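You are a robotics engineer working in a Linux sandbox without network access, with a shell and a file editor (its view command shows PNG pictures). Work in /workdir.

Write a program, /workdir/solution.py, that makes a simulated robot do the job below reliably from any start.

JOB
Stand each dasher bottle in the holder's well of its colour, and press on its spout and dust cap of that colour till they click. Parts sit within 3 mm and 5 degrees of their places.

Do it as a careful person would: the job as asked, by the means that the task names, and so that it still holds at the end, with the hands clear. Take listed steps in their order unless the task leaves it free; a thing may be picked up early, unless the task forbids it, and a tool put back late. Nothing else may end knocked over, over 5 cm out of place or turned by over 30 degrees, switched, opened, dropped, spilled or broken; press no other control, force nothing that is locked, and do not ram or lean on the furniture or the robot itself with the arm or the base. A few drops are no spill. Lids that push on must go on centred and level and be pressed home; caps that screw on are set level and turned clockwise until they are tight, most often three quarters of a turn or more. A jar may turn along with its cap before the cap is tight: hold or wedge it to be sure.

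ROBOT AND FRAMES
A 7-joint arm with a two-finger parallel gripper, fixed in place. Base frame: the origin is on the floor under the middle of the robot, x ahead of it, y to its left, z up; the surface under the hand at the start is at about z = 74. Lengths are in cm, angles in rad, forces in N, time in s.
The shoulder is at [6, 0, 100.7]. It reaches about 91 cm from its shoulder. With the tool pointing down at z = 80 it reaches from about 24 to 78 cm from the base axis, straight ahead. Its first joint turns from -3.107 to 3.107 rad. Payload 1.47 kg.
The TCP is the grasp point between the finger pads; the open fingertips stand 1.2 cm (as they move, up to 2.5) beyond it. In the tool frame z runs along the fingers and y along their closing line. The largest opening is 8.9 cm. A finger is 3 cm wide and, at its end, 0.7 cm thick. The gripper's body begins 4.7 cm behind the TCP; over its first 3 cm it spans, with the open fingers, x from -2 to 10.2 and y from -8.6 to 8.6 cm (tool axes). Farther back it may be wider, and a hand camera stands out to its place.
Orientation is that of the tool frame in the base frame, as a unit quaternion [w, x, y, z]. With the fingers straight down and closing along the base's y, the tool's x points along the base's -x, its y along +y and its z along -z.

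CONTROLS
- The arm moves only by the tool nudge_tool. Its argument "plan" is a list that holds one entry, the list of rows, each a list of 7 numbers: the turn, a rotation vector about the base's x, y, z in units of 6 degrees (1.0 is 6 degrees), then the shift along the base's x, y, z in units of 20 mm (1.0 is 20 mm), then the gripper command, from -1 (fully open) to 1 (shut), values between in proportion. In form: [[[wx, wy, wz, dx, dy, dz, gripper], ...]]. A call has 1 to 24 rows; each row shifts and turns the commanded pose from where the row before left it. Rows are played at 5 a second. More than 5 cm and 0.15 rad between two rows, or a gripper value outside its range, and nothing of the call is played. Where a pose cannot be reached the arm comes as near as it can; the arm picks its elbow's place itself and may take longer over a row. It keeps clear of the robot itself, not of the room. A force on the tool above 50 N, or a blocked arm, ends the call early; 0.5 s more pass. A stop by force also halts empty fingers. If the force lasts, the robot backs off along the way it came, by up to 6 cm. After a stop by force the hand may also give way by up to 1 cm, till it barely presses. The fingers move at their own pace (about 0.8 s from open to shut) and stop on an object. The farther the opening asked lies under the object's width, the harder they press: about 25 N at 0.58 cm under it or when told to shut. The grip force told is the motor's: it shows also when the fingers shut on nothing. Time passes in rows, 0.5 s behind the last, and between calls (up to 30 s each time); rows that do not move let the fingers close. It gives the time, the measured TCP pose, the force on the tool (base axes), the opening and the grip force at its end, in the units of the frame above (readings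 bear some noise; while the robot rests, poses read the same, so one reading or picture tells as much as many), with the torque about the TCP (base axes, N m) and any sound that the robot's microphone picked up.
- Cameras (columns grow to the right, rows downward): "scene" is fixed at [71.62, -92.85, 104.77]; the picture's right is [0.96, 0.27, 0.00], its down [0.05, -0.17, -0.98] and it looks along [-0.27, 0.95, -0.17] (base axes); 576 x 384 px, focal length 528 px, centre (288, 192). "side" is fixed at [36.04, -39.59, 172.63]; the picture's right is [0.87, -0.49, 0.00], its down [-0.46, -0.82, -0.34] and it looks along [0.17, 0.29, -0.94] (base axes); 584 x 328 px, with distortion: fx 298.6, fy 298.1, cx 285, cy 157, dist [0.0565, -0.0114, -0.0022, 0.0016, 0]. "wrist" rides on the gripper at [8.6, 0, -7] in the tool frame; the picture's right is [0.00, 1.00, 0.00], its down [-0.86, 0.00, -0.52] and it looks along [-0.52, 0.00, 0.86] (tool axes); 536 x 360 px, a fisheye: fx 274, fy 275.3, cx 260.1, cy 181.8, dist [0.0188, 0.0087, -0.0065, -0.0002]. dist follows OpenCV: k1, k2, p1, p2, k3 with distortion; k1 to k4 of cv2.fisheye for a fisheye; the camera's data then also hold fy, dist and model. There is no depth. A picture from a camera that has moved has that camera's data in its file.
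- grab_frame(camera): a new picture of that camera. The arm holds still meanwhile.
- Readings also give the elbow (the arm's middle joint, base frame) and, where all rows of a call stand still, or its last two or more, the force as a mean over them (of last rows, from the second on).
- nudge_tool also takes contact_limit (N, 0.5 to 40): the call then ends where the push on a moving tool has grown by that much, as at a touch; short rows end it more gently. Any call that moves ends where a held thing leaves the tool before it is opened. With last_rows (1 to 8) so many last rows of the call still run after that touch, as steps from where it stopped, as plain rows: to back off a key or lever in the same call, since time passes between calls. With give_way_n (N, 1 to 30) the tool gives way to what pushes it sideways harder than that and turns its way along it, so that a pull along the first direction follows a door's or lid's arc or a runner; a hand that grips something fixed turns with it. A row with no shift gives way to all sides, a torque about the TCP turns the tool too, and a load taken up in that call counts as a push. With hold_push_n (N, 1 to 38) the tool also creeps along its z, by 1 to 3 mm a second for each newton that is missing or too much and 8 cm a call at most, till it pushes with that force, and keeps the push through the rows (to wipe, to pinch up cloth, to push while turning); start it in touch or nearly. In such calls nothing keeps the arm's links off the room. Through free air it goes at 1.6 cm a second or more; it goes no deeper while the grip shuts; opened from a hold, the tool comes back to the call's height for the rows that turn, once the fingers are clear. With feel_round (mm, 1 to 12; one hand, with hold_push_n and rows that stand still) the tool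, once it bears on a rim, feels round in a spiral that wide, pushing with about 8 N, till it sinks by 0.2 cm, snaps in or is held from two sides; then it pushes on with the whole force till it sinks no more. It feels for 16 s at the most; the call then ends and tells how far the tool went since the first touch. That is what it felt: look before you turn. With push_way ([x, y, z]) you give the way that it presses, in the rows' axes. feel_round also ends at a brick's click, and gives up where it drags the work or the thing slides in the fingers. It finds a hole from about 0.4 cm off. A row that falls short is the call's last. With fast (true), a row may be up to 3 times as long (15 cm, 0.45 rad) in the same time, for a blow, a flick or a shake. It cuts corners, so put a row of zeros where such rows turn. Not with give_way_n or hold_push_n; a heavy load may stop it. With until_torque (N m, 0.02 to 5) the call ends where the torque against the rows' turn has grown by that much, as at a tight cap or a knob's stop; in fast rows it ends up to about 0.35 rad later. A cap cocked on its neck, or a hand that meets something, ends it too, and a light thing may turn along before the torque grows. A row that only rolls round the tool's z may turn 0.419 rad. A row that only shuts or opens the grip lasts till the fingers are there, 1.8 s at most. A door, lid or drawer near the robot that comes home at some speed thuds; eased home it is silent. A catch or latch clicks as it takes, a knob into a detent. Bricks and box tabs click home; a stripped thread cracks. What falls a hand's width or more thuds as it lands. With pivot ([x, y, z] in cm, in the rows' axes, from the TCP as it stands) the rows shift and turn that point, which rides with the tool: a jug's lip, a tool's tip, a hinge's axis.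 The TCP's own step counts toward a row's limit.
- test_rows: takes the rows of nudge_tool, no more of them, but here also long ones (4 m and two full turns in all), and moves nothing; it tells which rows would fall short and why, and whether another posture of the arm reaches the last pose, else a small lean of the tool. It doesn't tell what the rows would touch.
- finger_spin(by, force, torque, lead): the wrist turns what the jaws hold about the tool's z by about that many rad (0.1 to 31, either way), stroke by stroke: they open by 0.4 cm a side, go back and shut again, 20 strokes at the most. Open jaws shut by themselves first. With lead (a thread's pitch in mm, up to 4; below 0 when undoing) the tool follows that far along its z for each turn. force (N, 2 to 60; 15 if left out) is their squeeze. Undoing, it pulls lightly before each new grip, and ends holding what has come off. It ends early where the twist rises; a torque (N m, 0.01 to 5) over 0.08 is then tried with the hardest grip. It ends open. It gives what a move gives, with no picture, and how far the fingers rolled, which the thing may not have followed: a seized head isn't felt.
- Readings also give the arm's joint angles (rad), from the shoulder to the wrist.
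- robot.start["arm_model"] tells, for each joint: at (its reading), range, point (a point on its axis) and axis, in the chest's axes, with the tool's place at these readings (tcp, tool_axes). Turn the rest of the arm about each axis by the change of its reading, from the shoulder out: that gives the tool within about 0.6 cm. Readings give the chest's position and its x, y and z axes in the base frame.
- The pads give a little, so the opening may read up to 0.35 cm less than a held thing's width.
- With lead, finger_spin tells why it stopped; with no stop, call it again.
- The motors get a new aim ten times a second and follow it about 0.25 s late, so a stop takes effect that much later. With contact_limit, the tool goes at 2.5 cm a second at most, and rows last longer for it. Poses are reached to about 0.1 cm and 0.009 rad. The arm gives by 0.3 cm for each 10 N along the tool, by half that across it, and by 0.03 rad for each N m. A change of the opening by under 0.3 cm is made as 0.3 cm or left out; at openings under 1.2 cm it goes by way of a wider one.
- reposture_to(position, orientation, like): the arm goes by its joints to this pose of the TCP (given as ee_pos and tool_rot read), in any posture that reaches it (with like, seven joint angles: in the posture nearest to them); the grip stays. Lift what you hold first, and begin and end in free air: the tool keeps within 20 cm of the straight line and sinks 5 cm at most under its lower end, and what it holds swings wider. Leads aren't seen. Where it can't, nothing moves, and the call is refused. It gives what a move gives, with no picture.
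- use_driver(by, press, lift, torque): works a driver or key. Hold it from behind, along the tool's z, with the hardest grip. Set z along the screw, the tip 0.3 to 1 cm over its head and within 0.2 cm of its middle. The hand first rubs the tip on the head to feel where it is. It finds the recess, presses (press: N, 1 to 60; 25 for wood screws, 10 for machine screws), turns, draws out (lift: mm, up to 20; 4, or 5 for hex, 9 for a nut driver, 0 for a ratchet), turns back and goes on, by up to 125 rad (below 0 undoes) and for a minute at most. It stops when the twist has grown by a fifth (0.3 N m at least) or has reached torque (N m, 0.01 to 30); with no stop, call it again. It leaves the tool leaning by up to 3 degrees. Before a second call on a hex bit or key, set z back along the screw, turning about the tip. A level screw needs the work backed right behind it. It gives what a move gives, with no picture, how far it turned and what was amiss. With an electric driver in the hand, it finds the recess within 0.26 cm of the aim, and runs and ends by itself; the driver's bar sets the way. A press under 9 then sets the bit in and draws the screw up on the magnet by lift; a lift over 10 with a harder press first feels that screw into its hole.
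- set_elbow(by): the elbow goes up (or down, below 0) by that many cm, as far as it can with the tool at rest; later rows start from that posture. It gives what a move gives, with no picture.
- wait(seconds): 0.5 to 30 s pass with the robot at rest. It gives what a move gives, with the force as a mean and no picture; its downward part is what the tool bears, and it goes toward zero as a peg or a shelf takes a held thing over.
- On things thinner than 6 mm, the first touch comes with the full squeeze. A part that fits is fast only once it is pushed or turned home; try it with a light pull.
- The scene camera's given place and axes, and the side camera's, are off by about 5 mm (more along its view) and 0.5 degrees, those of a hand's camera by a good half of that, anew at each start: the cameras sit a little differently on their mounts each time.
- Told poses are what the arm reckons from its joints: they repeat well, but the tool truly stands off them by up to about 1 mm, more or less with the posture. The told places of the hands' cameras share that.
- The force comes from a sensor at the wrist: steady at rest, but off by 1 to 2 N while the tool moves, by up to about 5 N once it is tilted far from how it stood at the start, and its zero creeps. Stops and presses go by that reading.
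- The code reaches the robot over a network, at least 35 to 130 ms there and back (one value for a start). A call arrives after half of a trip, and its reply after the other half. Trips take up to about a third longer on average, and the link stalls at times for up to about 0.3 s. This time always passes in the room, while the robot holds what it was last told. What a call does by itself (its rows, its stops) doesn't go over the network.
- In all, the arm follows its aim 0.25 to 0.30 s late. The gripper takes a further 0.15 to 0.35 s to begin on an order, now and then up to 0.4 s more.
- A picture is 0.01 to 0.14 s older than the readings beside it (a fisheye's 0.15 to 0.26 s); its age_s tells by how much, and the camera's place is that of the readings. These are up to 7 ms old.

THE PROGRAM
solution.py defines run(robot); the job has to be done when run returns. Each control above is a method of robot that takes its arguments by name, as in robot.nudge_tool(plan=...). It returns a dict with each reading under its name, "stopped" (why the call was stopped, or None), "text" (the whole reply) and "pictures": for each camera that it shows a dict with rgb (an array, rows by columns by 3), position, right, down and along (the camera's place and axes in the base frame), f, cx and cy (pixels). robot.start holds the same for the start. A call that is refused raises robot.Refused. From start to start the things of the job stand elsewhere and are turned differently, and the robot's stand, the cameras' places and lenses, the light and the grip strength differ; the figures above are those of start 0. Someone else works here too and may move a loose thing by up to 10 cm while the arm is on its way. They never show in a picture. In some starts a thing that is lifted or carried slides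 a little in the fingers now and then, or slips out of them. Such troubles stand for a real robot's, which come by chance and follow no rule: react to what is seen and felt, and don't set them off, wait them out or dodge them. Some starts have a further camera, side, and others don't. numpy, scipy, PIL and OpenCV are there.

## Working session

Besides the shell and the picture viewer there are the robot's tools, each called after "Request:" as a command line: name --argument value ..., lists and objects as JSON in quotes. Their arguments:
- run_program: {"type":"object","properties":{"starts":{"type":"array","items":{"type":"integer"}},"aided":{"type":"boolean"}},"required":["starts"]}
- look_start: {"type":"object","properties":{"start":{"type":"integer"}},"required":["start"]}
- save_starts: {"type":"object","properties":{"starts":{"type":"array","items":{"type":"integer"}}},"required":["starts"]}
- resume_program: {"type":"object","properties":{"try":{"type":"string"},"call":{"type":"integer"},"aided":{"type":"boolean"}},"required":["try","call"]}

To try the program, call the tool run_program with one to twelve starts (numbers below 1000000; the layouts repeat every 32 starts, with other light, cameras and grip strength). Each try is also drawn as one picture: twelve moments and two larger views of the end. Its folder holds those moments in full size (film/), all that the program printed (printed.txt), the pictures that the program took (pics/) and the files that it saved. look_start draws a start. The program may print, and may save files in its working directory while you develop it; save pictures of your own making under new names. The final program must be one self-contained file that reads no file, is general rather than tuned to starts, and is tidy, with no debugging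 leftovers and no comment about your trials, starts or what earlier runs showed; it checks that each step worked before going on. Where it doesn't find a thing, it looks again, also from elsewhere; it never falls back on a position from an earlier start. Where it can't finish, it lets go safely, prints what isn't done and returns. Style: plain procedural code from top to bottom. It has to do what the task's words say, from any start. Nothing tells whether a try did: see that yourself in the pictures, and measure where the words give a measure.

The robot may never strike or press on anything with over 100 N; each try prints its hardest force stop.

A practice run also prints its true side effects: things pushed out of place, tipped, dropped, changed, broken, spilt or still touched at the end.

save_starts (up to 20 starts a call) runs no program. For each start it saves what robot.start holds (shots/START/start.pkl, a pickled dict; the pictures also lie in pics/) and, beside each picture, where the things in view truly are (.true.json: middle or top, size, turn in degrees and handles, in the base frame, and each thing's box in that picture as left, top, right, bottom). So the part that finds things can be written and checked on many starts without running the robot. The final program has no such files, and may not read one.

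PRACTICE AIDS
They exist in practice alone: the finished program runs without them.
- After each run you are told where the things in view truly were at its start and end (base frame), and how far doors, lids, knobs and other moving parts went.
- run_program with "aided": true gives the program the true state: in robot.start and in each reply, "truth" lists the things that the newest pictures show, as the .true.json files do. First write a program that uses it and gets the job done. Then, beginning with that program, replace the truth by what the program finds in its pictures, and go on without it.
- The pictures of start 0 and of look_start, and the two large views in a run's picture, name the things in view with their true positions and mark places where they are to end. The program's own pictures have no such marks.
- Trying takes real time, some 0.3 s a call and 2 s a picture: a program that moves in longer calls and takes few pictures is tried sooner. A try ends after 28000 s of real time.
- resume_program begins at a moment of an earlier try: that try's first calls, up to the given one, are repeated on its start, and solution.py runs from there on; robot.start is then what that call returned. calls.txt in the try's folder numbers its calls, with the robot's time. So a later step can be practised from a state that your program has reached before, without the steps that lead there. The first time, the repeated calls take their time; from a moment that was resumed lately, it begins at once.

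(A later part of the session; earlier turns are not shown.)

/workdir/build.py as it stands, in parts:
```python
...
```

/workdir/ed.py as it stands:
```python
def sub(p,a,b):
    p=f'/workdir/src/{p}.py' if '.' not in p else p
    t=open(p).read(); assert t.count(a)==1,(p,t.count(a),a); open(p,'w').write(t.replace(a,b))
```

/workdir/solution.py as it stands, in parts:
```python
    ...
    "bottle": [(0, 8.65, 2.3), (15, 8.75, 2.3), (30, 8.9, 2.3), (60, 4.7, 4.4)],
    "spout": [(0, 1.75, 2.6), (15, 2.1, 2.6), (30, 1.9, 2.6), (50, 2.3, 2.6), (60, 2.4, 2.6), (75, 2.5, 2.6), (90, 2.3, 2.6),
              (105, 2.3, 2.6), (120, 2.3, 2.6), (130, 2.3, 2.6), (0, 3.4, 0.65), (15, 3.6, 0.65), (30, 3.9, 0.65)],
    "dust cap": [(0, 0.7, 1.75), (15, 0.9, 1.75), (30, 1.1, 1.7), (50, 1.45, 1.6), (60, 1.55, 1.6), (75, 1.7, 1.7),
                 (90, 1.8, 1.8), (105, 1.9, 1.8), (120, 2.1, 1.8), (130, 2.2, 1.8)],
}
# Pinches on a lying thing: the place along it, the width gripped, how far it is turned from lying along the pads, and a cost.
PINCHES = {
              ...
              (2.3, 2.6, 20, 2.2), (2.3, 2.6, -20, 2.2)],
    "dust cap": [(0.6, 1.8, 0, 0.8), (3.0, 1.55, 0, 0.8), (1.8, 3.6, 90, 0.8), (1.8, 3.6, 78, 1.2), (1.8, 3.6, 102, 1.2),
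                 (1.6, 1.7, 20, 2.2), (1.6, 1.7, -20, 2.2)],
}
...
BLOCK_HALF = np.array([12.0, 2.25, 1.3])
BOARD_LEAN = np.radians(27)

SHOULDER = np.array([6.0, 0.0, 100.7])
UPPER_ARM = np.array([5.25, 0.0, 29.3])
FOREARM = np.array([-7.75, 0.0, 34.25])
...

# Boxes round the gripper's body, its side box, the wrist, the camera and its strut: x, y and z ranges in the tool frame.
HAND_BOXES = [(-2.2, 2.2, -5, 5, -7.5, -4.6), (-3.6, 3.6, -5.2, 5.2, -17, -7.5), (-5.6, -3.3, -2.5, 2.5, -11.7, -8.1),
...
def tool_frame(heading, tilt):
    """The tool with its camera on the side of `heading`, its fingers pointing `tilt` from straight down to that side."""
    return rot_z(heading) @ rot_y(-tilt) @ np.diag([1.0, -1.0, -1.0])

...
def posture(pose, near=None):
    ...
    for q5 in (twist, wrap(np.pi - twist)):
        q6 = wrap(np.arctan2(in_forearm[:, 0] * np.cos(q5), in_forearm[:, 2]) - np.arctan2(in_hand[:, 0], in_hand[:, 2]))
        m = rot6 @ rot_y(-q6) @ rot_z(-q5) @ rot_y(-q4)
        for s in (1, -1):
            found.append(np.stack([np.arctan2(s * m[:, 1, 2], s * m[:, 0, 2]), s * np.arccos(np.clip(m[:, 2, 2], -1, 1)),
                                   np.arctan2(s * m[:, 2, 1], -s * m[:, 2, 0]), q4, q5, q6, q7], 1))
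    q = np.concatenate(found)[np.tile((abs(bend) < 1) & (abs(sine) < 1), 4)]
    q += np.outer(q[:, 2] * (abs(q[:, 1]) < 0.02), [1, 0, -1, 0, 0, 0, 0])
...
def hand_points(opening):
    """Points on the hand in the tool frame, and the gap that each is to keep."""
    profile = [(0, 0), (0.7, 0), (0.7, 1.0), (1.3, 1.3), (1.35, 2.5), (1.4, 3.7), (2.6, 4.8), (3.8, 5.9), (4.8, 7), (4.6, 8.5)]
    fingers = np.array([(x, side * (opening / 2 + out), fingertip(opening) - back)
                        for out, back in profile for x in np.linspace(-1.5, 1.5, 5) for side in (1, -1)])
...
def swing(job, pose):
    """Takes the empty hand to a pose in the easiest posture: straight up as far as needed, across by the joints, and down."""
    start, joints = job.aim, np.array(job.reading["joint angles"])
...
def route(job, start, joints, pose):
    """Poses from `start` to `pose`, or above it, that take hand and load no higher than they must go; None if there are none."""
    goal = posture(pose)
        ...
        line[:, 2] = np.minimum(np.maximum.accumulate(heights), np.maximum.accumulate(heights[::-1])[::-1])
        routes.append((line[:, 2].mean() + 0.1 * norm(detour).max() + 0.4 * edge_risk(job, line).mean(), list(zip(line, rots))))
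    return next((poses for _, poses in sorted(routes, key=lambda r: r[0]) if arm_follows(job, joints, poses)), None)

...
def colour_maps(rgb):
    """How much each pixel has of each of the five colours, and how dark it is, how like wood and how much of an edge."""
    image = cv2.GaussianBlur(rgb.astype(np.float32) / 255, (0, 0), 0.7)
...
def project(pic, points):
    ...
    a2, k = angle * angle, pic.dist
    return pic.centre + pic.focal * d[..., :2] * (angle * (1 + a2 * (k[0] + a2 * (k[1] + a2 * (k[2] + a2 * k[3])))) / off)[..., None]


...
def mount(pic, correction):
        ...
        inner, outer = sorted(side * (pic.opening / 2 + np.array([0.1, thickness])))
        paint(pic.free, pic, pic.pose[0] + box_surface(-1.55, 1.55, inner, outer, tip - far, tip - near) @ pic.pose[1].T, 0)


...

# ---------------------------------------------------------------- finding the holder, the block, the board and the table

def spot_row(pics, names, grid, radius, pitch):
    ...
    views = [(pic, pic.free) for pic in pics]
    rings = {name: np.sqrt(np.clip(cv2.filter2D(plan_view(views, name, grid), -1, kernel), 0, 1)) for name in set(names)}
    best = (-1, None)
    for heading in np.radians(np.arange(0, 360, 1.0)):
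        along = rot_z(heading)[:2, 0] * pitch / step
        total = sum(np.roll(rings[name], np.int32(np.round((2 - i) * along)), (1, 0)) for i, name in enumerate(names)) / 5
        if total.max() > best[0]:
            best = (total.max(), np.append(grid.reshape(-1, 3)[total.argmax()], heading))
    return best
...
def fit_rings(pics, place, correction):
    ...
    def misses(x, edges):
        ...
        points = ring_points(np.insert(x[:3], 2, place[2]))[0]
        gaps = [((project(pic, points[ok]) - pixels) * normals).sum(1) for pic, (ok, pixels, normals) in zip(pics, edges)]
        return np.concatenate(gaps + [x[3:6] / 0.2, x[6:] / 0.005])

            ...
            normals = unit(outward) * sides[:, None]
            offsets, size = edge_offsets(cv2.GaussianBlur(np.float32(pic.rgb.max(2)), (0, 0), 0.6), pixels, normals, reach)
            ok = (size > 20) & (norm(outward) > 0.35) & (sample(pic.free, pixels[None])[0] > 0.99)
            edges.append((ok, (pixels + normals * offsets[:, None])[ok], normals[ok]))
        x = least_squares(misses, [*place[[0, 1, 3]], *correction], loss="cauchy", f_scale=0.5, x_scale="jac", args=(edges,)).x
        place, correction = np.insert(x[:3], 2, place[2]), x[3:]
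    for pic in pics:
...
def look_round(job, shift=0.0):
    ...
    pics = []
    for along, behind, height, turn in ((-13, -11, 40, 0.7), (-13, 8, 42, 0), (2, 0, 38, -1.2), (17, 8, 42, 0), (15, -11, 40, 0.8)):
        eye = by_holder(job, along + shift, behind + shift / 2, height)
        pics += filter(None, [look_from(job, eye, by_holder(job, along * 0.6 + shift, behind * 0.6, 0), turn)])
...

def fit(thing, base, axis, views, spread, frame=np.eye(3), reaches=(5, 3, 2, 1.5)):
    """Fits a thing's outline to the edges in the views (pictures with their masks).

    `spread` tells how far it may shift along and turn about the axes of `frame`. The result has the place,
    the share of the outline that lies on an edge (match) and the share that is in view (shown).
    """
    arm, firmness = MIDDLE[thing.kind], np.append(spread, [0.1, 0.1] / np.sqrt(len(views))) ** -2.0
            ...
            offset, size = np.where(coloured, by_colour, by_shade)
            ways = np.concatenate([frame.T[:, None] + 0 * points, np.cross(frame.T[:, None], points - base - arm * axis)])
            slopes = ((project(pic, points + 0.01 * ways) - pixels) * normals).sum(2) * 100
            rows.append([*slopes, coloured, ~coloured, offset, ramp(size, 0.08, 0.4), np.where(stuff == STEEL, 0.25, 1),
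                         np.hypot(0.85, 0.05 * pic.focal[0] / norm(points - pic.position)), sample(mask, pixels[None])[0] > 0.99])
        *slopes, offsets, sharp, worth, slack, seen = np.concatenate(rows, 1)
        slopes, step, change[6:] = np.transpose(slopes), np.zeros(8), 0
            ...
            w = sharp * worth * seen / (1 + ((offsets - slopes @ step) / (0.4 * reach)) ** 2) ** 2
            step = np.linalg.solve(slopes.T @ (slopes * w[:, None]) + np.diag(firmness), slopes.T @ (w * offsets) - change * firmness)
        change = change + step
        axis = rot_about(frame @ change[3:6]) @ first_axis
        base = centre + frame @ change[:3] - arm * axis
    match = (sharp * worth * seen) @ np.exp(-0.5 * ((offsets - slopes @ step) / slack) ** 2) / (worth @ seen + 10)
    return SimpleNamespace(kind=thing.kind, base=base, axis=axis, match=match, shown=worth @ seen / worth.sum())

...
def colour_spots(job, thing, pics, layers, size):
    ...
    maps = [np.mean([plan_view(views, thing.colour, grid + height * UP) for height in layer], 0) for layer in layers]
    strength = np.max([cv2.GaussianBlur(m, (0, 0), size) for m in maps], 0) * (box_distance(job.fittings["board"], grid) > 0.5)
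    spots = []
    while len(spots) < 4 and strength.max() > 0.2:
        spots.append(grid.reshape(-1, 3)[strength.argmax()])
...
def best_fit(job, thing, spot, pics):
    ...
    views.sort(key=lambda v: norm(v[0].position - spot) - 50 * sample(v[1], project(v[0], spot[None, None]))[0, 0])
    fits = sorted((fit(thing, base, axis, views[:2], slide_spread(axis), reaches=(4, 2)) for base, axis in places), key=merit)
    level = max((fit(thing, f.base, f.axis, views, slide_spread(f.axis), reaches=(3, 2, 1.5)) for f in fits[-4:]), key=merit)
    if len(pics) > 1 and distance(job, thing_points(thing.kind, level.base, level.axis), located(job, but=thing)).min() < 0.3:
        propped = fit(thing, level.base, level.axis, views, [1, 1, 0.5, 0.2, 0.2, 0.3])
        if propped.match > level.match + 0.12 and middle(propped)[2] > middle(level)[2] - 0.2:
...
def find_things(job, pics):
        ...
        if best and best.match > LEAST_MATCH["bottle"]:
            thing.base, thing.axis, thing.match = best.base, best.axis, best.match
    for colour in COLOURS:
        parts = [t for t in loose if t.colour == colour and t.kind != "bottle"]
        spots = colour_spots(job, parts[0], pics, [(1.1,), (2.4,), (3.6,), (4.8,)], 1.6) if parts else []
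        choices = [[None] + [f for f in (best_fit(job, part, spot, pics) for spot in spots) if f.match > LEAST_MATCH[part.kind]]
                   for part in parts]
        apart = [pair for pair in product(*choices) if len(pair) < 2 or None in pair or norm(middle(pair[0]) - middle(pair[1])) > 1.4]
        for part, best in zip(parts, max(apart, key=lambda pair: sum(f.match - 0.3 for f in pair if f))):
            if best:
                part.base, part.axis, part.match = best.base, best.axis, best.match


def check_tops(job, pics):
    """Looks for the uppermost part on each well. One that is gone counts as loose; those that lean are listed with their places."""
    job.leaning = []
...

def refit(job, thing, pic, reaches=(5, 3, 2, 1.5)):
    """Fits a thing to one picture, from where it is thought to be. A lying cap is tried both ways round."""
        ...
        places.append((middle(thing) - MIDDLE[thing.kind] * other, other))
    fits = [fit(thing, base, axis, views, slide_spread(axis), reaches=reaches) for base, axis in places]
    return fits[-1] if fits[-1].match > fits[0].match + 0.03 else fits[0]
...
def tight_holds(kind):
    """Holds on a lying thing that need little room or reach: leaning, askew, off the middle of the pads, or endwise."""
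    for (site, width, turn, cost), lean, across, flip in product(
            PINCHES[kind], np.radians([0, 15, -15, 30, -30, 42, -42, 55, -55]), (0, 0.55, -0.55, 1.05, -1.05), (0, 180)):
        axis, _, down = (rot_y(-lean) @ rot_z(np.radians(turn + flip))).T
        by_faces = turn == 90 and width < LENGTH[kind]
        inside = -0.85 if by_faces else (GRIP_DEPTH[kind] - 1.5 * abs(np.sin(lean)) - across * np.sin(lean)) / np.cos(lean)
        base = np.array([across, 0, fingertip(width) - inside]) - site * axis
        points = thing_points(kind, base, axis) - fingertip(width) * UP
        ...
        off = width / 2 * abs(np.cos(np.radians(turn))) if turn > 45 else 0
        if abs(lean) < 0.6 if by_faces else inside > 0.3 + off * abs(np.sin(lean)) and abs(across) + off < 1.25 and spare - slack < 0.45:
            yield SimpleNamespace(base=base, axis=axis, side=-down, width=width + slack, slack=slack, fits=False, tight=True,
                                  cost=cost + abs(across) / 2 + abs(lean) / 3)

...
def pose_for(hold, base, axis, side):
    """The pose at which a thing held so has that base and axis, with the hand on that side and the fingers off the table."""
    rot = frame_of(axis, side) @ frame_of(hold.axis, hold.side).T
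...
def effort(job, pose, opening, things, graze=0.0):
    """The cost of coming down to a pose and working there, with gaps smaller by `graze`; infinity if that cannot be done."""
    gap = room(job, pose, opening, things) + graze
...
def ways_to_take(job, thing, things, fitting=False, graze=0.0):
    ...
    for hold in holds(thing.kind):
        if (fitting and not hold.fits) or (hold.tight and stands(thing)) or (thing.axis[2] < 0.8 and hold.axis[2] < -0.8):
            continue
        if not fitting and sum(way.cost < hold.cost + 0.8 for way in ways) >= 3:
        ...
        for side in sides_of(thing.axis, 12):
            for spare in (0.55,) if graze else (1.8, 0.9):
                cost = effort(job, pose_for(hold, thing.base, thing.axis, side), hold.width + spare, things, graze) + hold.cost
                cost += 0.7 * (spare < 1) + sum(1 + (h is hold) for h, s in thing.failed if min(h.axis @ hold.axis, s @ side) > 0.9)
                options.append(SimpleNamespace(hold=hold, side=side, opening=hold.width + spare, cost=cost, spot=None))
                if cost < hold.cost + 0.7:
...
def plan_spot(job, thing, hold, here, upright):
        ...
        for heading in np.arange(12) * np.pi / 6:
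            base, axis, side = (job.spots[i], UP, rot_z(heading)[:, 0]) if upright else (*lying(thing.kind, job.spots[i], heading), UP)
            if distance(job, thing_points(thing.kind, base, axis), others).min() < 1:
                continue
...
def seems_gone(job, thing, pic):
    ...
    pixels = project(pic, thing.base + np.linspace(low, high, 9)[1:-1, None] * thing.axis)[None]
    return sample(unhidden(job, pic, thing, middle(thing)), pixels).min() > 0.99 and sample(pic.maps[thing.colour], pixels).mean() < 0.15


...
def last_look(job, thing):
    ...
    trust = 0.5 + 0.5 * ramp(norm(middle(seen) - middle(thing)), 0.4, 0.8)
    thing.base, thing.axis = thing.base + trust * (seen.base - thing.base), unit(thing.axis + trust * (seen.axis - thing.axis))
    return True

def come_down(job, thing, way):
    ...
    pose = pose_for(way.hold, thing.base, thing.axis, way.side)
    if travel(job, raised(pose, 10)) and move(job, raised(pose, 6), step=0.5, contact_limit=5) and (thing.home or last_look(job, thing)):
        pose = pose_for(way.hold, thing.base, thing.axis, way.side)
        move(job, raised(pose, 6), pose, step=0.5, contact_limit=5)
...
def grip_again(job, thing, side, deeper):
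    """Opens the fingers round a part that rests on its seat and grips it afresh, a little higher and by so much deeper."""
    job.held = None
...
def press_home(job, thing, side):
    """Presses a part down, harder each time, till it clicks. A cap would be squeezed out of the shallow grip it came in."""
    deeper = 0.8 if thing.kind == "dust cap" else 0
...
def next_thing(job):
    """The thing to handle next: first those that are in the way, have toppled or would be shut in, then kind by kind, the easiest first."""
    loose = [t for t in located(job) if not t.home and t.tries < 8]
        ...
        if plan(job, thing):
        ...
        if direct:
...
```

```bash
cd /workdir; cat > /tmp/e2.py <<'EOF'
import sys; sys.path.insert(0,'/workdir')
from ed import sub
# ---- p1
sub('p1', '''    "spout": [(0, 1.75, 2.6), (15, 2.1, 2.6), (30, 1.9, 2.6), (50, 2.3, 2.6), (60, 2.4, 2.6), (75, 2.5, 2.6), (90, 2.3, 2.6),
              (105, 2.3, 2.6), (120, 2.3, 2.6), (130, 2.3, 2.6), (0, 3.4, 0.65), (15, 3.6, 0.65), (30, 3.9, 0.65)],
''', '''    "spout": [(0, 1.75, 2.6), (15, 2.1, 2.6), (30, 1.9, 2.6), (50, 2.3, 2.6), (60, 2.4, 2.6), (75, 2.5, 2.6),
              (90, 2.3, 2.6), (105, 2.3, 2.6), (120, 2.3, 2.6), (130, 2.3, 2.6),
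              (0, 3.4, 0.65), (15, 3.6, 0.65), (30, 3.9, 0.65)],
''')
sub('p1', '# Pinches on a lying thing: the place along it, the width gripped, how far it is turned from lying along the pads, and a cost.',
          '# Pinches on a lying thing: the place along it, the width gripped, its angle to the pads, and a cost.')
sub('p1', '''(1.8, 3.6, 78, 1.2), (1.8, 3.6, 102, 1.2),
                 (1.6, 1.7, 20, 2.2)''', '''(1.8, 3.6, 78, 1.2),
                 (1.8, 3.6, 102, 1.2), (1.6, 1.7, 20, 2.2)''')
sub('p1', "# Boxes round the gripper's body, its side box, the wrist, the camera and its strut: x, y and z ranges in the tool frame.",
          "# Boxes round the gripper's body, its side box, the wrist, the camera and its strut: ranges of the tool's x, y and z.")
sub('p1', 'The tool with its camera on the side of `heading`, its fingers pointing `tilt` from straight down to that side.',
          'The tool with its camera on the side of `heading`, its fingers tilted from straight down to that side.')
sub('p1', '''        q6 = wrap(np.arctan2(in_forearm[:, 0] * np.cos(q5), in_forearm[:, 2]) - np.arctan2(in_hand[:, 0], in_hand[:, 2]))
''', '''        q6 = wrap(np.arctan2(in_forearm[:, 0] * np.cos(q5), in_forearm[:, 2])
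                  - np.arctan2(in_hand[:, 0], in_hand[:, 2]))
''')
sub('p1', '''            found.append(np.stack([np.arctan2(s * m[:, 1, 2], s * m[:, 0, 2]), s * np.arccos(np.clip(m[:, 2, 2], -1, 1)),
                                   np.arctan2(s * m[:, 2, 1], -s * m[:, 2, 0]), q4, q5, q6, q7], 1))
''', '''            q1, q3 = np.arctan2(s * m[:, 1, 2], s * m[:, 0, 2]), np.arctan2(s * m[:, 2, 1], -s * m[:, 2, 0])
            found.append(np.stack([q1, s * np.arccos(np.clip(m[:, 2, 2], -1, 1)), q3, q4, q5, q6, q7], 1))
''')
sub('p1', '''(1.4, 3.7), (2.6, 4.8), (3.8, 5.9), (4.8, 7), (4.6, 8.5)]''', '''(1.4, 3.7),
               (2.6, 4.8), (3.8, 5.9), (4.8, 7), (4.6, 8.5)]''')
# ---- p2
sub('p2', 'Takes the empty hand to a pose in the easiest posture: straight up as far as needed, across by the joints, and down.',
          'Takes the empty hand to a pose in the easiest posture: up as far as needed, across by the joints, and down.')
sub('p2', 'Poses from `start` to `pose`, or above it, that take hand and load no higher than they must go; None if there are none.',
          'Poses from `start` to `pose`, or above it, that take hand and load no higher than they must go; or None.')
sub('p2', '''        routes.append((line[:, 2].mean() + 0.1 * norm(detour).max() + 0.4 * edge_risk(job, line).mean(), list(zip(line, rots))))
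''', '''        cost = line[:, 2].mean() + 0.1 * norm(detour).max() + 0.4 * edge_risk(job, line).mean()
        routes.append((cost, list(zip(line, rots))))
''')
# ---- p3
sub('p3', 'How much each pixel has of each of the five colours, and how dark it is, how like wood and how much of an edge.',
          'How much each pixel has of each of the five colours, how dark it is, how like wood and how much of an edge.')
sub('p3', '''    return pic.centre + pic.focal * d[..., :2] * (angle * (1 + a2 * (k[0] + a2 * (k[1] + a2 * (k[2] + a2 * k[3])))) / off)[..., None]
''', '''    bent = angle * (1 + a2 * (k[0] + a2 * (k[1] + a2 * (k[2] + a2 * k[3]))))
    return pic.centre + pic.focal * d[..., :2] * (bent / off)[..., None]
''')
sub('p3', '''        paint(pic.free, pic, pic.pose[0] + box_surface(-1.55, 1.55, inner, outer, tip - far, tip - near) @ pic.pose[1].T, 0)
''', '''        finger = box_surface(-1.55, 1.55, inner, outer, tip - far, tip - near)
        paint(pic.free, pic, pic.pose[0] + finger @ pic.pose[1].T, 0)
''')
sub('p3', 'finding the holder, the block, the board and the table', 'finding the holder, block, board and table')
sub('p3', '''    rings = {name: np.sqrt(np.clip(cv2.filter2D(plan_view(views, name, grid), -1, kernel), 0, 1)) for name in set(names)}
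''', '''    rings = {name: np.sqrt(np.clip(cv2.filter2D(plan_view(views, name, grid), -1, kernel), 0, 1))
             for name in set(names)}
''')
sub('p3', '''        total = sum(np.roll(rings[name], np.int32(np.round((2 - i) * along)), (1, 0)) for i, name in enumerate(names)) / 5
''', '''        total = sum(np.roll(rings[name], np.int32(np.round((2 - i) * along)), (1, 0))
                    for i, name in enumerate(names)) / 5
''')
sub('p3', '''.sum(1) for pic, (ok, pixels, normals) in zip(pics, edges)]''', '''.sum(1)
                for pic, (ok, pixels, normals) in zip(pics, edges)]''')
sub('p3', '''            offsets, size = edge_offsets(cv2.GaussianBlur(np.float32(pic.rgb.max(2)), (0, 0), 0.6), pixels, normals, reach)
''', '''            brightness = cv2.GaussianBlur(np.float32(pic.rgb.max(2)), (0, 0), 0.6)
            offsets, size = edge_offsets(brightness, pixels, normals, reach)
''')
sub('p3', '''        x = least_squares(misses, [*place[[0, 1, 3]], *correction], loss="cauchy", f_scale=0.5, x_scale="jac", args=(edges,)).x
''', '''        guess = [*place[[0, 1, 3]], *correction]
        x = least_squares(misses, guess, loss="cauchy", f_scale=0.5, x_scale="jac", args=(edges,)).x
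''')
sub('p3', '''    for along, behind, height, turn in ((-13, -11, 40, 0.7), (-13, 8, 42, 0), (2, 0, 38, -1.2), (17, 8, 42, 0), (15, -11, 40, 0.8)):
''', '''    for along, behind, height, turn in LOOKOUTS:
''')
sub('p1', '''BOARD_LEAN = np.radians(27)
''', '''BOARD_LEAN = np.radians(27)
# Places to look from: along the row of wells, behind it and above the table, and the hand's turn there.
LOOKOUTS = [(-13, -11, 40, 0.7), (-13, 8, 42, 0), (2, 0, 38, -1.2), (17, 8, 42, 0), (15, -11, 40, 0.8)]
''')
# ---- p4
sub('p4', '''            ways = np.concatenate([frame.T[:, None] + 0 * points, np.cross(frame.T[:, None], points - base - arm * axis)])
''', '''            axes = frame.T[:, None]
            ways = np.concatenate([axes + 0 * points, np.cross(axes, points - base - arm * axis)])
''')
sub('p4', '''norm(points - pic.position)), sample(mask, pixels[None])[0] > 0.99])''', '''norm(points - pic.position)),
                         sample(mask, pixels[None])[0] > 0.99])''')
sub('p4', '''np.diag(firmness), slopes.T @ (w * offsets) - change * firmness)''', '''np.diag(firmness),
                                   slopes.T @ (w * offsets) - change * firmness)''')
sub('p4', '''    strength = np.max([cv2.GaussianBlur(m, (0, 0), size) for m in maps], 0) * (box_distance(job.fittings["board"], grid) > 0.5)
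''', '''    strength = np.max([cv2.GaussianBlur(m, (0, 0), size) for m in maps], 0)
    strength[box_distance(job.fittings["board"], grid) <= 0.5] = 0
''')
sub('p4', '''    fits = sorted((fit(thing, base, axis, views[:2], slide_spread(axis), reaches=(4, 2)) for base, axis in places), key=merit)
    level = max((fit(thing, f.base, f.axis, views, slide_spread(f.axis), reaches=(3, 2, 1.5)) for f in fits[-4:]), key=merit)
    if len(pics) > 1 and distance(job, thing_points(thing.kind, level.base, level.axis), located(job, but=thing)).min() < 0.3:
''', '''    rough = sorted((fit(thing, base, axis, views[:2], slide_spread(axis), (4, 2)) for base, axis in places), key=merit)
    level = max((fit(thing, f.base, f.axis, views, slide_spread(f.axis), (3, 2, 1.5)) for f in rough[-4:]), key=merit)
    gap = distance(job, thing_points(thing.kind, level.base, level.axis), located(job, but=thing)).min()
    if len(pics) > 1 and gap < 0.3:
''')
sub('p4', '''        choices = [[None] + [f for f in (best_fit(job, part, spot, pics) for spot in spots) if f.match > LEAST_MATCH[part.kind]]
                   for part in parts]
        apart = [pair for pair in product(*choices) if len(pair) < 2 or None in pair or norm(middle(pair[0]) - middle(pair[1])) > 1.4]
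''', '''        fits = [[best_fit(job, part, spot, pics) for spot in spots] for part in parts]
        choices = [[None] + [f for f in row if f.match > LEAST_MATCH[f.kind]] for row in fits]
        apart = [pair for pair in product(*choices)
                 if len(pair) < 2 or None in pair or norm(middle(pair[0]) - middle(pair[1])) > 1.4]
''')
sub('p4', 'Looks for the uppermost part on each well. One that is gone counts as loose; those that lean are listed with their places.',
          'Looks for the uppermost part on each well. One that is gone counts as loose; those that lean are listed.')
sub('p4', '''            thing.base, thing.axis, thing.match = best.base, best.axis, best.match
''', '''            thing.base, thing.axis = best.base, best.axis
            thing.match = best.match  #DBG
''')
sub('p4', '''                part.base, part.axis, part.match = best.base, best.axis, best.match
''', '''                part.base, part.axis = best.base, best.axis
                part.match = best.match  #DBG
''')
sub('p4', 'def refit(job, thing, pic, reaches=(5, 3, 2, 1.5)):', 'def refit(job, thing, pic):')
sub('p4', 'slide_spread(axis), reaches=reaches)', 'slide_spread(axis))')
sub('p4', 'def fit(thing, base, axis, views, spread, frame=np.eye(3), reaches=(5, 3, 2, 1.5)):', 'def fit(thing, base, axis, views, spread, reaches=(5, 3, 2, 1.5)):')
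sub('p4', '''    `spread` tells how far it may shift along and turn about the axes of `frame`. The result has the place,
    the share of the outline that lies on an edge (match) and the share that is in view (shown).
''', '''    `spread` tells how far it may shift along and turn about the base's axes, `reaches` how far (in pixels) each round
    looks for edges. The result has the place and the share of the outline that lies on an edge (match).
''')
sub('p4', 'axes = frame.T[:, None]', 'axes = np.eye(3)[:, None]')
sub('p4', 'rot_about(frame @ change[3:6])', 'rot_about(change[3:6])')
sub('p4', 'centre + frame @ change[:3]', 'centre + change[:3]')
sub('p4', ', shown=worth @ seen / worth.sum())', ')')
sub('dev', ", 'shown', f.shown", '')
# ---- p5
sub('p5', '''    for (site, width, turn, cost), lean, across, flip in product(
            PINCHES[kind], np.radians([0, 15, -15, 30, -30, 42, -42, 55, -55]), (0, 0.55, -0.55, 1.05, -1.05), (0, 180)):
''', '''    leans, shifts = np.radians([0, 15, -15, 30, -30, 42, -42, 55, -55]), (0, 0.55, -0.55, 1.05, -1.05)
    for (site, width, turn, cost), lean, across, flip in product(PINCHES[kind], leans, shifts, (0, 180)):
''')
sub('p5', '''        inside = -0.85 if by_faces else (GRIP_DEPTH[kind] - 1.5 * abs(np.sin(lean)) - across * np.sin(lean)) / np.cos(lean)
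''', '''        depth = (GRIP_DEPTH[kind] - 1.5 * abs(np.sin(lean)) - across * np.sin(lean)) / np.cos(lean)
        inside = -0.85 if by_faces else depth
''')
sub('p5', '''        if abs(lean) < 0.6 if by_faces else inside > 0.3 + off * abs(np.sin(lean)) and abs(across) + off < 1.25 and spare - slack < 0.45:
            yield SimpleNamespace(base=base, axis=axis, side=-down, width=width + slack, slack=slack, fits=False, tight=True,
''', '''        on_pads = inside > 0.3 + off * abs(np.sin(lean)) and abs(across) + off < 1.25 and spare - slack < 0.45
        if (abs(lean) < 0.6) if by_faces else on_pads:
            yield SimpleNamespace(base=base, axis=axis, side=-down, width=width + slack, slack=slack,
''')
sub('p5', '''                                  cost=cost + abs(across) / 2 + abs(lean) / 3)''', '''                                  fits=False, tight=True, cost=cost + abs(across) / 2 + abs(lean) / 3)''')
sub('p5', 'The pose at which a thing held so has that base and axis, with the hand on that side and the fingers off the table.',
          'The pose at which a thing held so has that base and axis, with the hand on that side and off the table.')
sub('p5', 'The cost of coming down to a pose and working there, with gaps smaller by `graze`; infinity if that cannot be done.',
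          'The cost of coming down to a pose and working there, with gaps smaller by `graze`; infinite if it cannot be.')
sub('p5', '''        if (fitting and not hold.fits) or (hold.tight and stands(thing)) or (thing.axis[2] < 0.8 and hold.axis[2] < -0.8):
''', '''        over_top = hold.axis[2] < -0.8
        if (fitting and not hold.fits) or (hold.tight and stands(thing)) or (over_top and thing.axis[2] < 0.8):
''')
sub('p5', '''            for spare in (0.55,) if graze else (1.8, 0.9):
                cost = effort(job, pose_for(hold, thing.base, thing.axis, side), hold.width + spare, things, graze) + hold.cost
                cost += 0.7 * (spare < 1) + sum(1 + (h is hold) for h, s in thing.failed if min(h.axis @ hold.axis, s @ side) > 0.9)
''', '''            pose = pose_for(hold, thing.base, thing.axis, side)
            failures = sum(1 + (h is hold) for h, s in thing.failed if min(h.axis @ hold.axis, s @ side) > 0.9)
            for spare in (0.55,) if graze else (1.8, 0.9):
                cost = effort(job, pose, hold.width + spare, things, graze) + hold.cost + 0.7 * (spare < 1) + failures
''')
sub('p5', '''            base, axis, side = (job.spots[i], UP, rot_z(heading)[:, 0]) if upright else (*lying(thing.kind, job.spots[i], heading), UP)
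''', '''            base, axis = (job.spots[i], UP) if upright else lying(thing.kind, job.spots[i], heading)
            side = rot_z(heading)[:, 0] if upright else UP
''')
# ---- p6
sub('p6', '''    return sample(unhidden(job, pic, thing, middle(thing)), pixels).min() > 0.99 and sample(pic.maps[thing.colour], pixels).mean() < 0.15
''', '''    in_view = sample(unhidden(job, pic, thing, middle(thing)), pixels).min() > 0.99
    return in_view and sample(pic.maps[thing.colour], pixels).mean() < 0.15
''')
sub('p6', '''    thing.base, thing.axis = thing.base + trust * (seen.base - thing.base), unit(thing.axis + trust * (seen.axis - thing.axis))
''', '''    thing.base = thing.base + trust * (seen.base - thing.base)
    thing.axis = unit(thing.axis + trust * (seen.axis - thing.axis))
''')
sub('p6', '''    if travel(job, raised(pose, 10)) and move(job, raised(pose, 6), step=0.5, contact_limit=5) and (thing.home or last_look(job, thing)):
''', '''    hovers = travel(job, raised(pose, 10)) and move(job, raised(pose, 6), step=0.5, contact_limit=5)
    if hovers and (thing.home or last_look(job, thing)):
''')
sub('p6', 'Opens the fingers round a part that rests on its seat and grips it afresh, a little higher and by so much deeper.',
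          'Lets a part rest on its seat and grips it afresh, a little higher and by so much deeper.')
sub('p6', 'Presses a part down, harder each time, till it clicks. A cap would be squeezed out of the shallow grip it came in.',
          'Presses a part down, harder each time, till it clicks. A cap is gripped deeper first, as it is tapered.')
sub('p6', '''    """The thing to handle next: first those that are in the way, have toppled or would be shut in, then kind by kind, the easiest first."""
''', '''    """The thing to handle next, or None.

    First come those that fill a well, have toppled or would be shut in; then kind by kind, the easiest first.
    """
''')
sub('p6', '''    first = [t for t in loose if any(fills_well(job, t, c) for c in COLOURS) and not (t.kind == "bottle" and is_due(job, t))]
''', '''    first = [t for t in loose
             if any(fills_well(job, t, c) for c in COLOURS) and not (t.kind == "bottle" and is_due(job, t))]
''')
sub('p6', '''        direct = [(way.cost, i) for i, way in enumerate(plan_fitting(job, t) for t in due) if way and way.cost < DIRECT_COST]
''', '''        ways = [plan_fitting(job, t) for t in due]
        direct = [(way.cost, i) for i, way in enumerate(ways) if way and way.cost < DIRECT_COST]
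''')
sub('p6', '''by_holder(job, along / 2, 0, 3), turn) for along, turn in''', '''by_holder(job, along / 2, 0, 3), turn)
             for along, turn in''')
sub('p6', '''    left = [f"{t.colour} {t.kind}" for t in things if not t.home] + [f"{t.colour} bottle may lean" for t, _ in job.leaning]
''', '''    left = [f"{t.colour} {t.kind}" for t in things if not t.home]
    left += [f"{t.colour} bottle may lean" for t, _ in job.leaning]
''')
sub('p6', 'floor=TABLE + 30, table=None, leaning=[])', 'floor=TABLE + 30, table=None, leaning=[], just_surveyed=False)')
EOF
cat ed.py; python3 /tmp/e2.py; python3 build.py p1 p2 p3 p4 p5 p6 final; awk 'length>120{print FNR": "length": "$0}' solution.py; python3 -c "import solution"; grep -n "fit(" solution.py | cut -c1-160; sed -n 1,60p sim.py
```

```text
def sub(p,a,b):
    p=f'/workdir/src/{p}.py' if '.' not in p else p
    t=open(p).read(); assert t.count(a)==1,(p,t.count(a),a); open(p,'w').write(t.replace(a,b))
1328 lines
700:def fit(thing, base, axis, views, spread, reaches=(5, 3, 2, 1.5)):
796:def best_fit(job, thing, spot, pics):
806:    rough = sorted((fit(thing, base, axis, views[:2], slide_spread(axis), (4, 2)) for base, axis in places), key=merit)
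807:    level = max((fit(thing, f.base, f.axis, views, slide_spread(f.axis), (3, 2, 1.5)) for f in rough[-4:]), key=merit)
810:        propped = fit(thing, level.base, level.axis, views, [1, 1, 0.5, 0.2, 0.2, 0.3])
822:        fits = [best_fit(job, thing, spot, pics) for layer in ((1, 3, 5, 7), (2.2,))
830:        fits = [[best_fit(job, part, spot, pics) for spot in spots] for part in parts]
851:def refit(job, thing, pic):
858:    fits = [fit(thing, base, axis, views, slide_spread(axis)) for base, axis in places]
968:def ways_to_fit(job, thing, hold, joints):
985:        fits = ways_to_fit(job, thing, way.hold, posture(pose_for(way.hold, thing.base, thing.axis, way.side)))
1066:    seen = refit(job, thing, pic)
1068:        seen = max(seen, best_fit(job, thing, centre, [pic]), key=lambda f: f.match + 0.12 * (f is seen))
1078:    seen = refit(job, thing, pic)
1192:    for _, side in ways_to_fit(job, thing, job.hold, np.array(job.reading["joint angles"])):
"""offline kinematic simulation of planner + motion on true layouts"""
from d import *
import json, copy
from scipy.spatial.transform import Rotation
s=module('p1','p2','p3','p4','p5','p6')
norm,unit,UP=s.norm,s.unit,s.UP
VERB=False
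def show_way(w):
    if w is None: return '---'
    return f"{w.hold.label} w={w.hold.width} open={w.opening:.1f} cost={w.cost:.1f}" + (f" SHIFT to {w.spot.base} cost {w.spot.cost:.1f}" if w.spot else '')
s.show_way=show_way; s.compare=lambda *a:None
def dbg(*a,level=1):
    if VERB>level: print('  ',*a)
    if level==0 and a[0]!='PLAN': EV.append(' '.join(map(str,a))[:80])
    if a[0]=='route' and level==0: pass
    if a[0]=='PLAN' and ('SHIFT' in a[3] or a[3]=='---'): EV.append(f"{a[1][0]}{a[2][0]}:{a[3].split(' w=')[0]}|{a[3].split('cost=')[-1][:3]}")
    if a[0]=='route' and level: HT.append(a[2][1].max())
s.dbg=dbg
class Fake:
    class Refused(Exception): pass
    def __init__(f,job):
        f.job=job; f.pose=(np.array([41.7,0,114.]),s.tool_frame(0.,0.)); f.q=s.posture(f.pose); f.w=8.88; f.rows=0; f.worst=9
    def reply(f,stopped=None,**k):
        return dict(ee_pos=f.pose[0].copy(),tool_rot=np.roll(Rotation.from_matrix(f.pose[1]).as_quat(),1),opening=f.w,stopped=stopped,heard=None,**{'joint angles':f.q},**k)
    def nudge_tool(f,plan,contact_limit=None):
        job=f.job
        for r in plan[0]:
            f.rows+=1
            p=(f.pose[0]+2*np.array(r[3:6]),s.rot_about(np.radians(6)*np.array(r[:3]))@f.pose[1])
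            q=s.posture(p,f.q)
            if q is None or s.unlikeness(q,f.q)>1: EV.append('OUT OF REACH'); VERB and print('   OOR',f.q,'->',q,p[0]); return f.reply(**{'out of reach':1})
            f.pose,f.q=p,q
            f.w=(1-r[6])/2*8.88
            if r[6]>0.99: f.w=f.width
            if contact_limit and job.held and f.stop is not None and p[0][2]<f.stop: return f.reply('contact')
            pts=p[0]+s.hand_points(round(f.w,2))[0]@p[1].T
            oth=[t for t in s.located(job) if t is not f.cur and not (t.home and t.colour==f.cur.colour)]
            g=min(s.distance(job,pts,oth).min(),pts[:,2].min()-74)
            if g<0: EV.append(f'HIT {g:.1f}'); VERB and print('   HIT',g,p[0],s.hand_points(round(f.w,2))[0][s.distance(job,pts,oth).argmin()],[(t.colour,t.kind) for t in oth if s.thing_distance(t,pts).min()<0],[n for n,b in job.fittings.items() if s.box_distance(b,pts).min()<0])
        return f.reply()
    def reposture_to(f,position,orientation,like):
        f.pose=(np.array(position),Rotation.from_quat(np.roll(orientation,-1)).as_matrix()); f.q=np.array(like); return f.reply()
    def wait(f,seconds): return f.reply()
def patch():
    s.take_picture=lambda job:'pic'
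    s.refit=lambda job,t,pic:SimpleNamespace(kind=t.kind,base=t.base,axis=t.axis,match=0.7)
    s.seems_gone=lambda *a:False
    s.survey=lambda job,pics=():EV.append('SURVEY')
    s.feel_for_seat=lambda job,target,side: s.move(job,s.pose_for(job.hold,target,UP,side))
    s.press_home=lambda *a:True
    take=s.take; sd=s.set_down; ins=s.inspect
    def take2(job,t,way): job.robot.width=way.hold.width; job.robot.stop=None; return take(job,t,way)
    def sd2(job,spot): job.robot.stop=s.pose_for(job.hold,spot.base,spot.axis,spot.side)[0][2]; sd(job,spot); job.robot.stop=None
    def ins2(job,t): job.robot.cur=t; return ins(job,t)
    s.take,s.set_down,s.inspect=take2,sd2,ins2
patch()
def simulate(job):
    global EV,HT
    EV=[];HT=[]; job.robot=Fake(job); job.clicked=False; job.grip=-1.; job.floor=86.5; job.just_surveyed=True; job.held=None
    s.note(job,job.robot.reply()); job.aim=job.pose; n=0; t0=time.time()
```

```bash
cd /workdir; export OMP_NUM_THREADS=1; (timeout 500 python3 sim.py 5 2>&1 | cut -c1-220 | tail -5) & (timeout 500 python3 sim.py 14 2>&1 | cut -c1-220 | tail -5); wait; python3 build.py p1 p2 p3 p4 p5 p6 final; grep -n -i "dbg\|DEV\b\|truth\|open(" solution.py
```

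```text
14 19 [] ['bs:site 2.3 turn 270 lean 0 across 1.05|2.7', 'gd:site 1.8 turn 270 lean 0 across 0.55|1.4', 'ps:slant 105|0.4', 'pd:site 1.8 turn 90 lean 0 across 0.55|1.5'] [92. 99.] 1339 32
 5 19 [] ['rs:slant 105|0.5', 'rd:site 1.8 turn 90 lean 42 across -1.05|1.9', 'bd:slant 105|0.3', 'pd:slant -105|0.3'] [92. 97.] 1269 50
1328 lines
```

Request:
run_program --starts '[98,102,103,105]' --aided false

```text
start 98: the program ran to its end; ended at 770 s after 389 calls; force stops 0; side effects: none; picture: runs/024_start98/film.png
truly, at the start (base frame, cm): red dasher bottle middle [47.4, 21.9, 79.2], turned 166.0 degrees; yellow dasher bottle middle [70.0, 1.1, 79.2], turned -146.0 degrees; green dasher bottle middle [78.1, 7.0, 79.2], turned 54.0 degrees; blue dasher bottle middle [62.0, 10.6, 79.2], turned -140.0 degrees; purple dasher bottle middle [59.7, 22.4, 79.2], turned -110.0 degrees; red spout middle [52.1, 26.7, 75.3], turned -140.0 degrees; red dust cap middle [40.9, -4.4, 74.8], turned 155.0 degrees; yellow spout middle [45.4, -10.7, 75.3], turned -152.0 degrees; yellow dust cap middle [32.9, 11.7, 74.8], turned 50.0 degrees; green spout middle [73.1, 11.5, 75.3], turned -13.0 degrees; green dust cap middle [74.2, -8.5, 74.8], turned -123.0 degrees; blue spout middle [31.4, 0.5, 75.3], turned -156.0 degrees; blue dust cap middle [56.5, 16.5, 74.8], turned 146.0 degrees; purple spout middle [57.1, -20.7, 75.3], turned 166.0 degrees; purple dust cap middle [26.7, 5.9, 74.8], turned 58.0 degrees; spout block middle [46.8, -0.6, 75.3], turned -45.0 degrees
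truly, at the end (base frame, cm): red dasher bottle middle [43.8, 15.7, 80.2], turned 166.0 degrees; yellow dasher bottle middle [48.6, 10.8, 80.2], turned -143.0 degrees; green dasher bottle middle [53.5, 6.0, 80.2], turned 54.0 degrees; blue dasher bottle middle [58.2, 1.2, 80.2], turned -154.0 degrees; purple dasher bottle middle [62.9, -3.6, 80.2], turned -141.0 degrees; red spout middle [43.8, 15.7, 86.9], turned 53.0 degrees; red dust cap middle [43.8, 15.7, 88.6], turned 24.0 degrees; yellow spout middle [48.6, 10.8, 86.9], turned 71.0 degrees; yellow dust cap middle [48.6, 10.8, 88.6], turned 88.0 degrees; green spout middle [53.5, 6.0, 86.9], turned 70.0 degrees; green dust cap middle [53.5, 6.0, 88.6], turned 51.0 degrees; blue spout middle [58.2, 1.2, 86.9], turned 84.0 degrees; blue dust cap middle [58.2, 1.2, 88.6], turned 81.0 degrees; purple spout middle [62.9, -3.6, 86.9], turned 173.0 degrees; purple dust cap middle [62.9, -3.6, 88.6], turned -135.0 degrees; spout block middle [46.8, -0.6, 75.3], turned -45.0 degrees
All bottles stand in their wells with spouts and dust caps on.

start 102: the program ran to its end; ended at 881 s after 458 calls; force stops 0; side effects: none; picture: runs/024_start102/film.png
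truly, at the start (base frame, cm): red dasher bottle middle [70.1, -6.7, 79.2], turned -86.0 degrees; yellow dasher bottle middle [60.9, 27.9, 79.2], turned -42.0 degrees; green dasher bottle middle [60.1, -13.7, 79.2], turned 154.0 degrees; blue dasher bottle middle [45.1, 24.5, 79.2], turned 94.0 degrees; purple dasher bottle middle [71.4, 19.6, 79.2], turned -107.0 degrees; red spout middle [71.0, 7.8, 75.3], turned -149.0 degrees; red dust cap middle [62.9, 2.6, 74.8], turned -124.0 degrees; yellow spout middle [38.2, 23.3, 75.3], turned 139.0 degrees; yellow dust cap middle [36.8, 8.9, 74.8], turned 57.0 degrees; green spout middle [31.9, 19.9, 75.3], turned -156.0 degrees; green dust cap middle [36.3, -14.5, 74.8], turned -20.0 degrees; blue spout middle [61.5, 20.2, 75.3], turned 91.0 degrees; blue dust cap middle [63.7, 9.2, 74.8], turned 159.0 degrees; purple spout middle [32.2, -0.2, 75.3], turned 126.0 degrees; purple dust cap middle [35.2, -9.7, 74.8], turned 81.0 degrees
truly, at the end (base frame, cm): red dasher bottle middle [51.9, 20.1, 80.2], turned -56.0 degrees; yellow dasher bottle middle [52.1, 13.2, 80.2], turned -57.0 degrees; green dasher bottle middle [51.9, 6.4, 80.2], turned 166.0 degrees; blue dasher bottle middle [51.9, -0.4, 80.2], turned 64.0 degrees; purple dasher bottle middle [52.1, -7.1, 80.2], turned -135.0 degrees; red spout middle [51.9, 20.1, 86.9], turned 101.0 degrees; red dust cap middle [51.9, 20.1, 88.6], turned 89.0 degrees; yellow spout middle [52.1, 13.2, 86.9], turned -4.0 degrees; yellow dust cap middle [52.1, 13.2, 88.6], turned -26.0 degrees; green spout middle [51.9, 6.4, 86.9], turned -37.0 degrees; green dust cap middle [51.9, 6.4, 88.6], turned -47.0 degrees; blue spout middle [51.9, -0.4, 86.9], turned -179.0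 degrees; blue dust cap middle [51.9, -0.4, 88.6], turned -2.0 degrees; purple spout middle [52.1, -7.1, 86.9], turned -84.0 degrees; purple dust cap middle [52.1, -7.1, 88.6], turned -58.0 degrees; spout block middle [42.7, 6.5, 75.3], turned -90.0 degrees
All bottles stand in their wells with spouts and dust caps on.

start 103: the program ran to its end; ended at 838 s after 418 calls; force stops 0; side effects: none; picture: runs/024_start103/film.png
truly, at the start (base frame, cm): red dasher bottle middle [62.2, 31.8, 79.2], turned -115.0 degrees; yellow dasher bottle middle [49.1, 46.1, 79.2], turned -101.0 degrees; green dasher bottle middle [37.6, 47.0, 79.2], turned 6.0 degrees; blue dasher bottle middle [38.2, 53.7, 79.2], turned -86.0 degrees; purple dasher bottle middle [70.0, 48.8, 79.2], turned -154.0 degrees; red spout middle [59.0, 44.4, 75.3], turned 145.0 degrees; red dust cap middle [31.6, 18.5, 74.8], turned -6.0 degrees; yellow spout middle [63.5, 24.4, 75.3], turned -122.0 degrees; yellow dust cap middle [24.8, 30.3, 74.8], turned -128.0 degrees; green spout middle [27.1, 49.9, 75.3], turned 159.0 degrees; green dust cap middle [25.2, 24.1, 74.8], turned -39.0 degrees; blue spout middle [53.4, 19.3, 75.3], turned -110.0 degrees; blue dust cap middle [29.0, 30.4, 74.8], turned 78.0 degrees; purple spout middle [41.2, 18.0, 75.3], turned -29.0 degrees; purple dust cap middle [69.6, 35.6, 74.8], turned -154.0 degrees; spout block middle [43.5, 27.7, 75.3], turned 0.0 degrees
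truly, at the end (base frame, cm): red dasher bottle middle [29.9, 37.1, 80.2], turned -84.0 degrees; yellow dasher bottle middle [36.8, 37.0, 80.2], turned -102.0 degrees; green dasher bottle middle [43.4, 36.9, 80.2], turned -8.0 degrees; blue dasher bottle middle [50.3, 37.1, 80.2], turned -102.0 degrees; purple dasher bottle middle [57.2, 37.0, 80.2], turned -154.0 degrees; red spout middle [29.9, 37.1, 86.9], turned 81.0 degrees; red dust cap middle [29.9, 37.1, 88.6], turned 115.0 degrees; yellow spout middle [36.8, 37.0, 86.9], turned 115.0 degrees; yellow dust cap middle [36.8, 37.0, 88.6], turned 128.0 degrees; green spout middle [43.4, 36.9, 86.9], turned -113.0 degrees; green dust cap middle [43.4, 36.9, 88.6], turned 130.0 degrees; blue spout middle [50.3, 37.1, 86.9], turned -124.0 degrees; blue dust cap middle [50.3, 37.1, 88.6], turned -37.0 degrees; purple spout middle [57.2, 37.0, 86.9], turned -65.0 degrees; purple dust cap middle [57.2, 37.0, 88.6], turned -57.0 degrees; spout block middle [43.5, 27.7, 75.3], turned 0.0 degrees
All bottles stand in their wells with spouts and dust caps on.

start 105: the program ran to its end; ended at 734 s after 367 calls; force stops 0; side effects: none; picture: runs/024_start105/film.png
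truly, at the start (base frame, cm): red dasher bottle middle [69.0, -14.4, 79.2], turned 110.0 degrees; yellow dasher bottle middle [47.2, 26.6, 79.2], turned -122.0 degrees; green dasher bottle middle [58.9, -17.5, 79.2], turned -68.0 degrees; blue dasher bottle middle [25.8, 4.0, 79.2], turned -12.0 degrees; purple dasher bottle middle [73.0, -4.4, 79.2], turned 177.0 degrees; red spout middle [57.5, 6.9, 75.3], turned -92.0 degrees; red dust cap middle [36.5, -12.2, 74.8], turned -97.0 degrees; yellow spout middle [50.3, -25.3, 75.3], turned -150.0 degrees; yellow dust cap middle [54.5, 22.1, 74.8], turned -150.0 degrees; green spout middle [45.4, 19.4, 75.3], turned 48.0 degrees; green dust cap middle [55.8, -22.5, 74.8], turned 147.0 degrees; blue spout middle [60.6, 18.2, 75.3], turned 110.0 degrees; blue dust cap middle [70.4, 9.2, 74.8], turned -103.0 degrees; purple spout middle [65.9, 2.0, 75.3], turned 127.0 degrees; purple dust cap middle [51.4, 15.9, 74.8], turned -29.0 degrees; spout block middle [43.3, -4.1, 75.3], turned -45.0 degrees
truly, at the end (base frame, cm): red dasher bottle middle [40.3, 12.0, 80.2], turned 140.0 degrees; yellow dasher bottle middle [45.1, 7.2, 80.2], turned -137.0 degrees; green dasher bottle middle [49.9, 2.5, 80.2], turned -38.0 degrees; blue dasher bottle middle [54.7, -2.2, 80.2], turned -27.0 degrees; purple dasher bottle middle [59.4, -7.2, 80.2], turned 177.0 degrees; red spout middle [40.3, 12.0, 86.9], turned 18.0 degrees; red dust cap middle [40.3, 12.0, 88.6], turned 17.0 degrees; yellow spout middle [45.1, 7.2, 86.9], turned 22.0 degrees; yellow dust cap middle [45.1, 7.2, 88.6], turned 59.0 degrees; green spout middle [49.9, 2.5, 86.9], turned 51.0 degrees; green dust cap middle [49.9, 2.5, 88.6], turned 63.0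 degrees; blue spout middle [54.7, -2.2, 86.9], turned 35.0 degrees; blue dust cap middle [54.7, -2.2, 88.6], turned 55.0 degrees; purple spout middle [59.4, -7.2, 86.9], turned -82.0 degrees; purple dust cap middle [59.4, -7.2, 88.6], turned 34.0 degrees; spout block middle [43.3, -4.1, 75.3], turned -45.0 degrees
All bottles stand in their wells with spouts and dust caps on.
```

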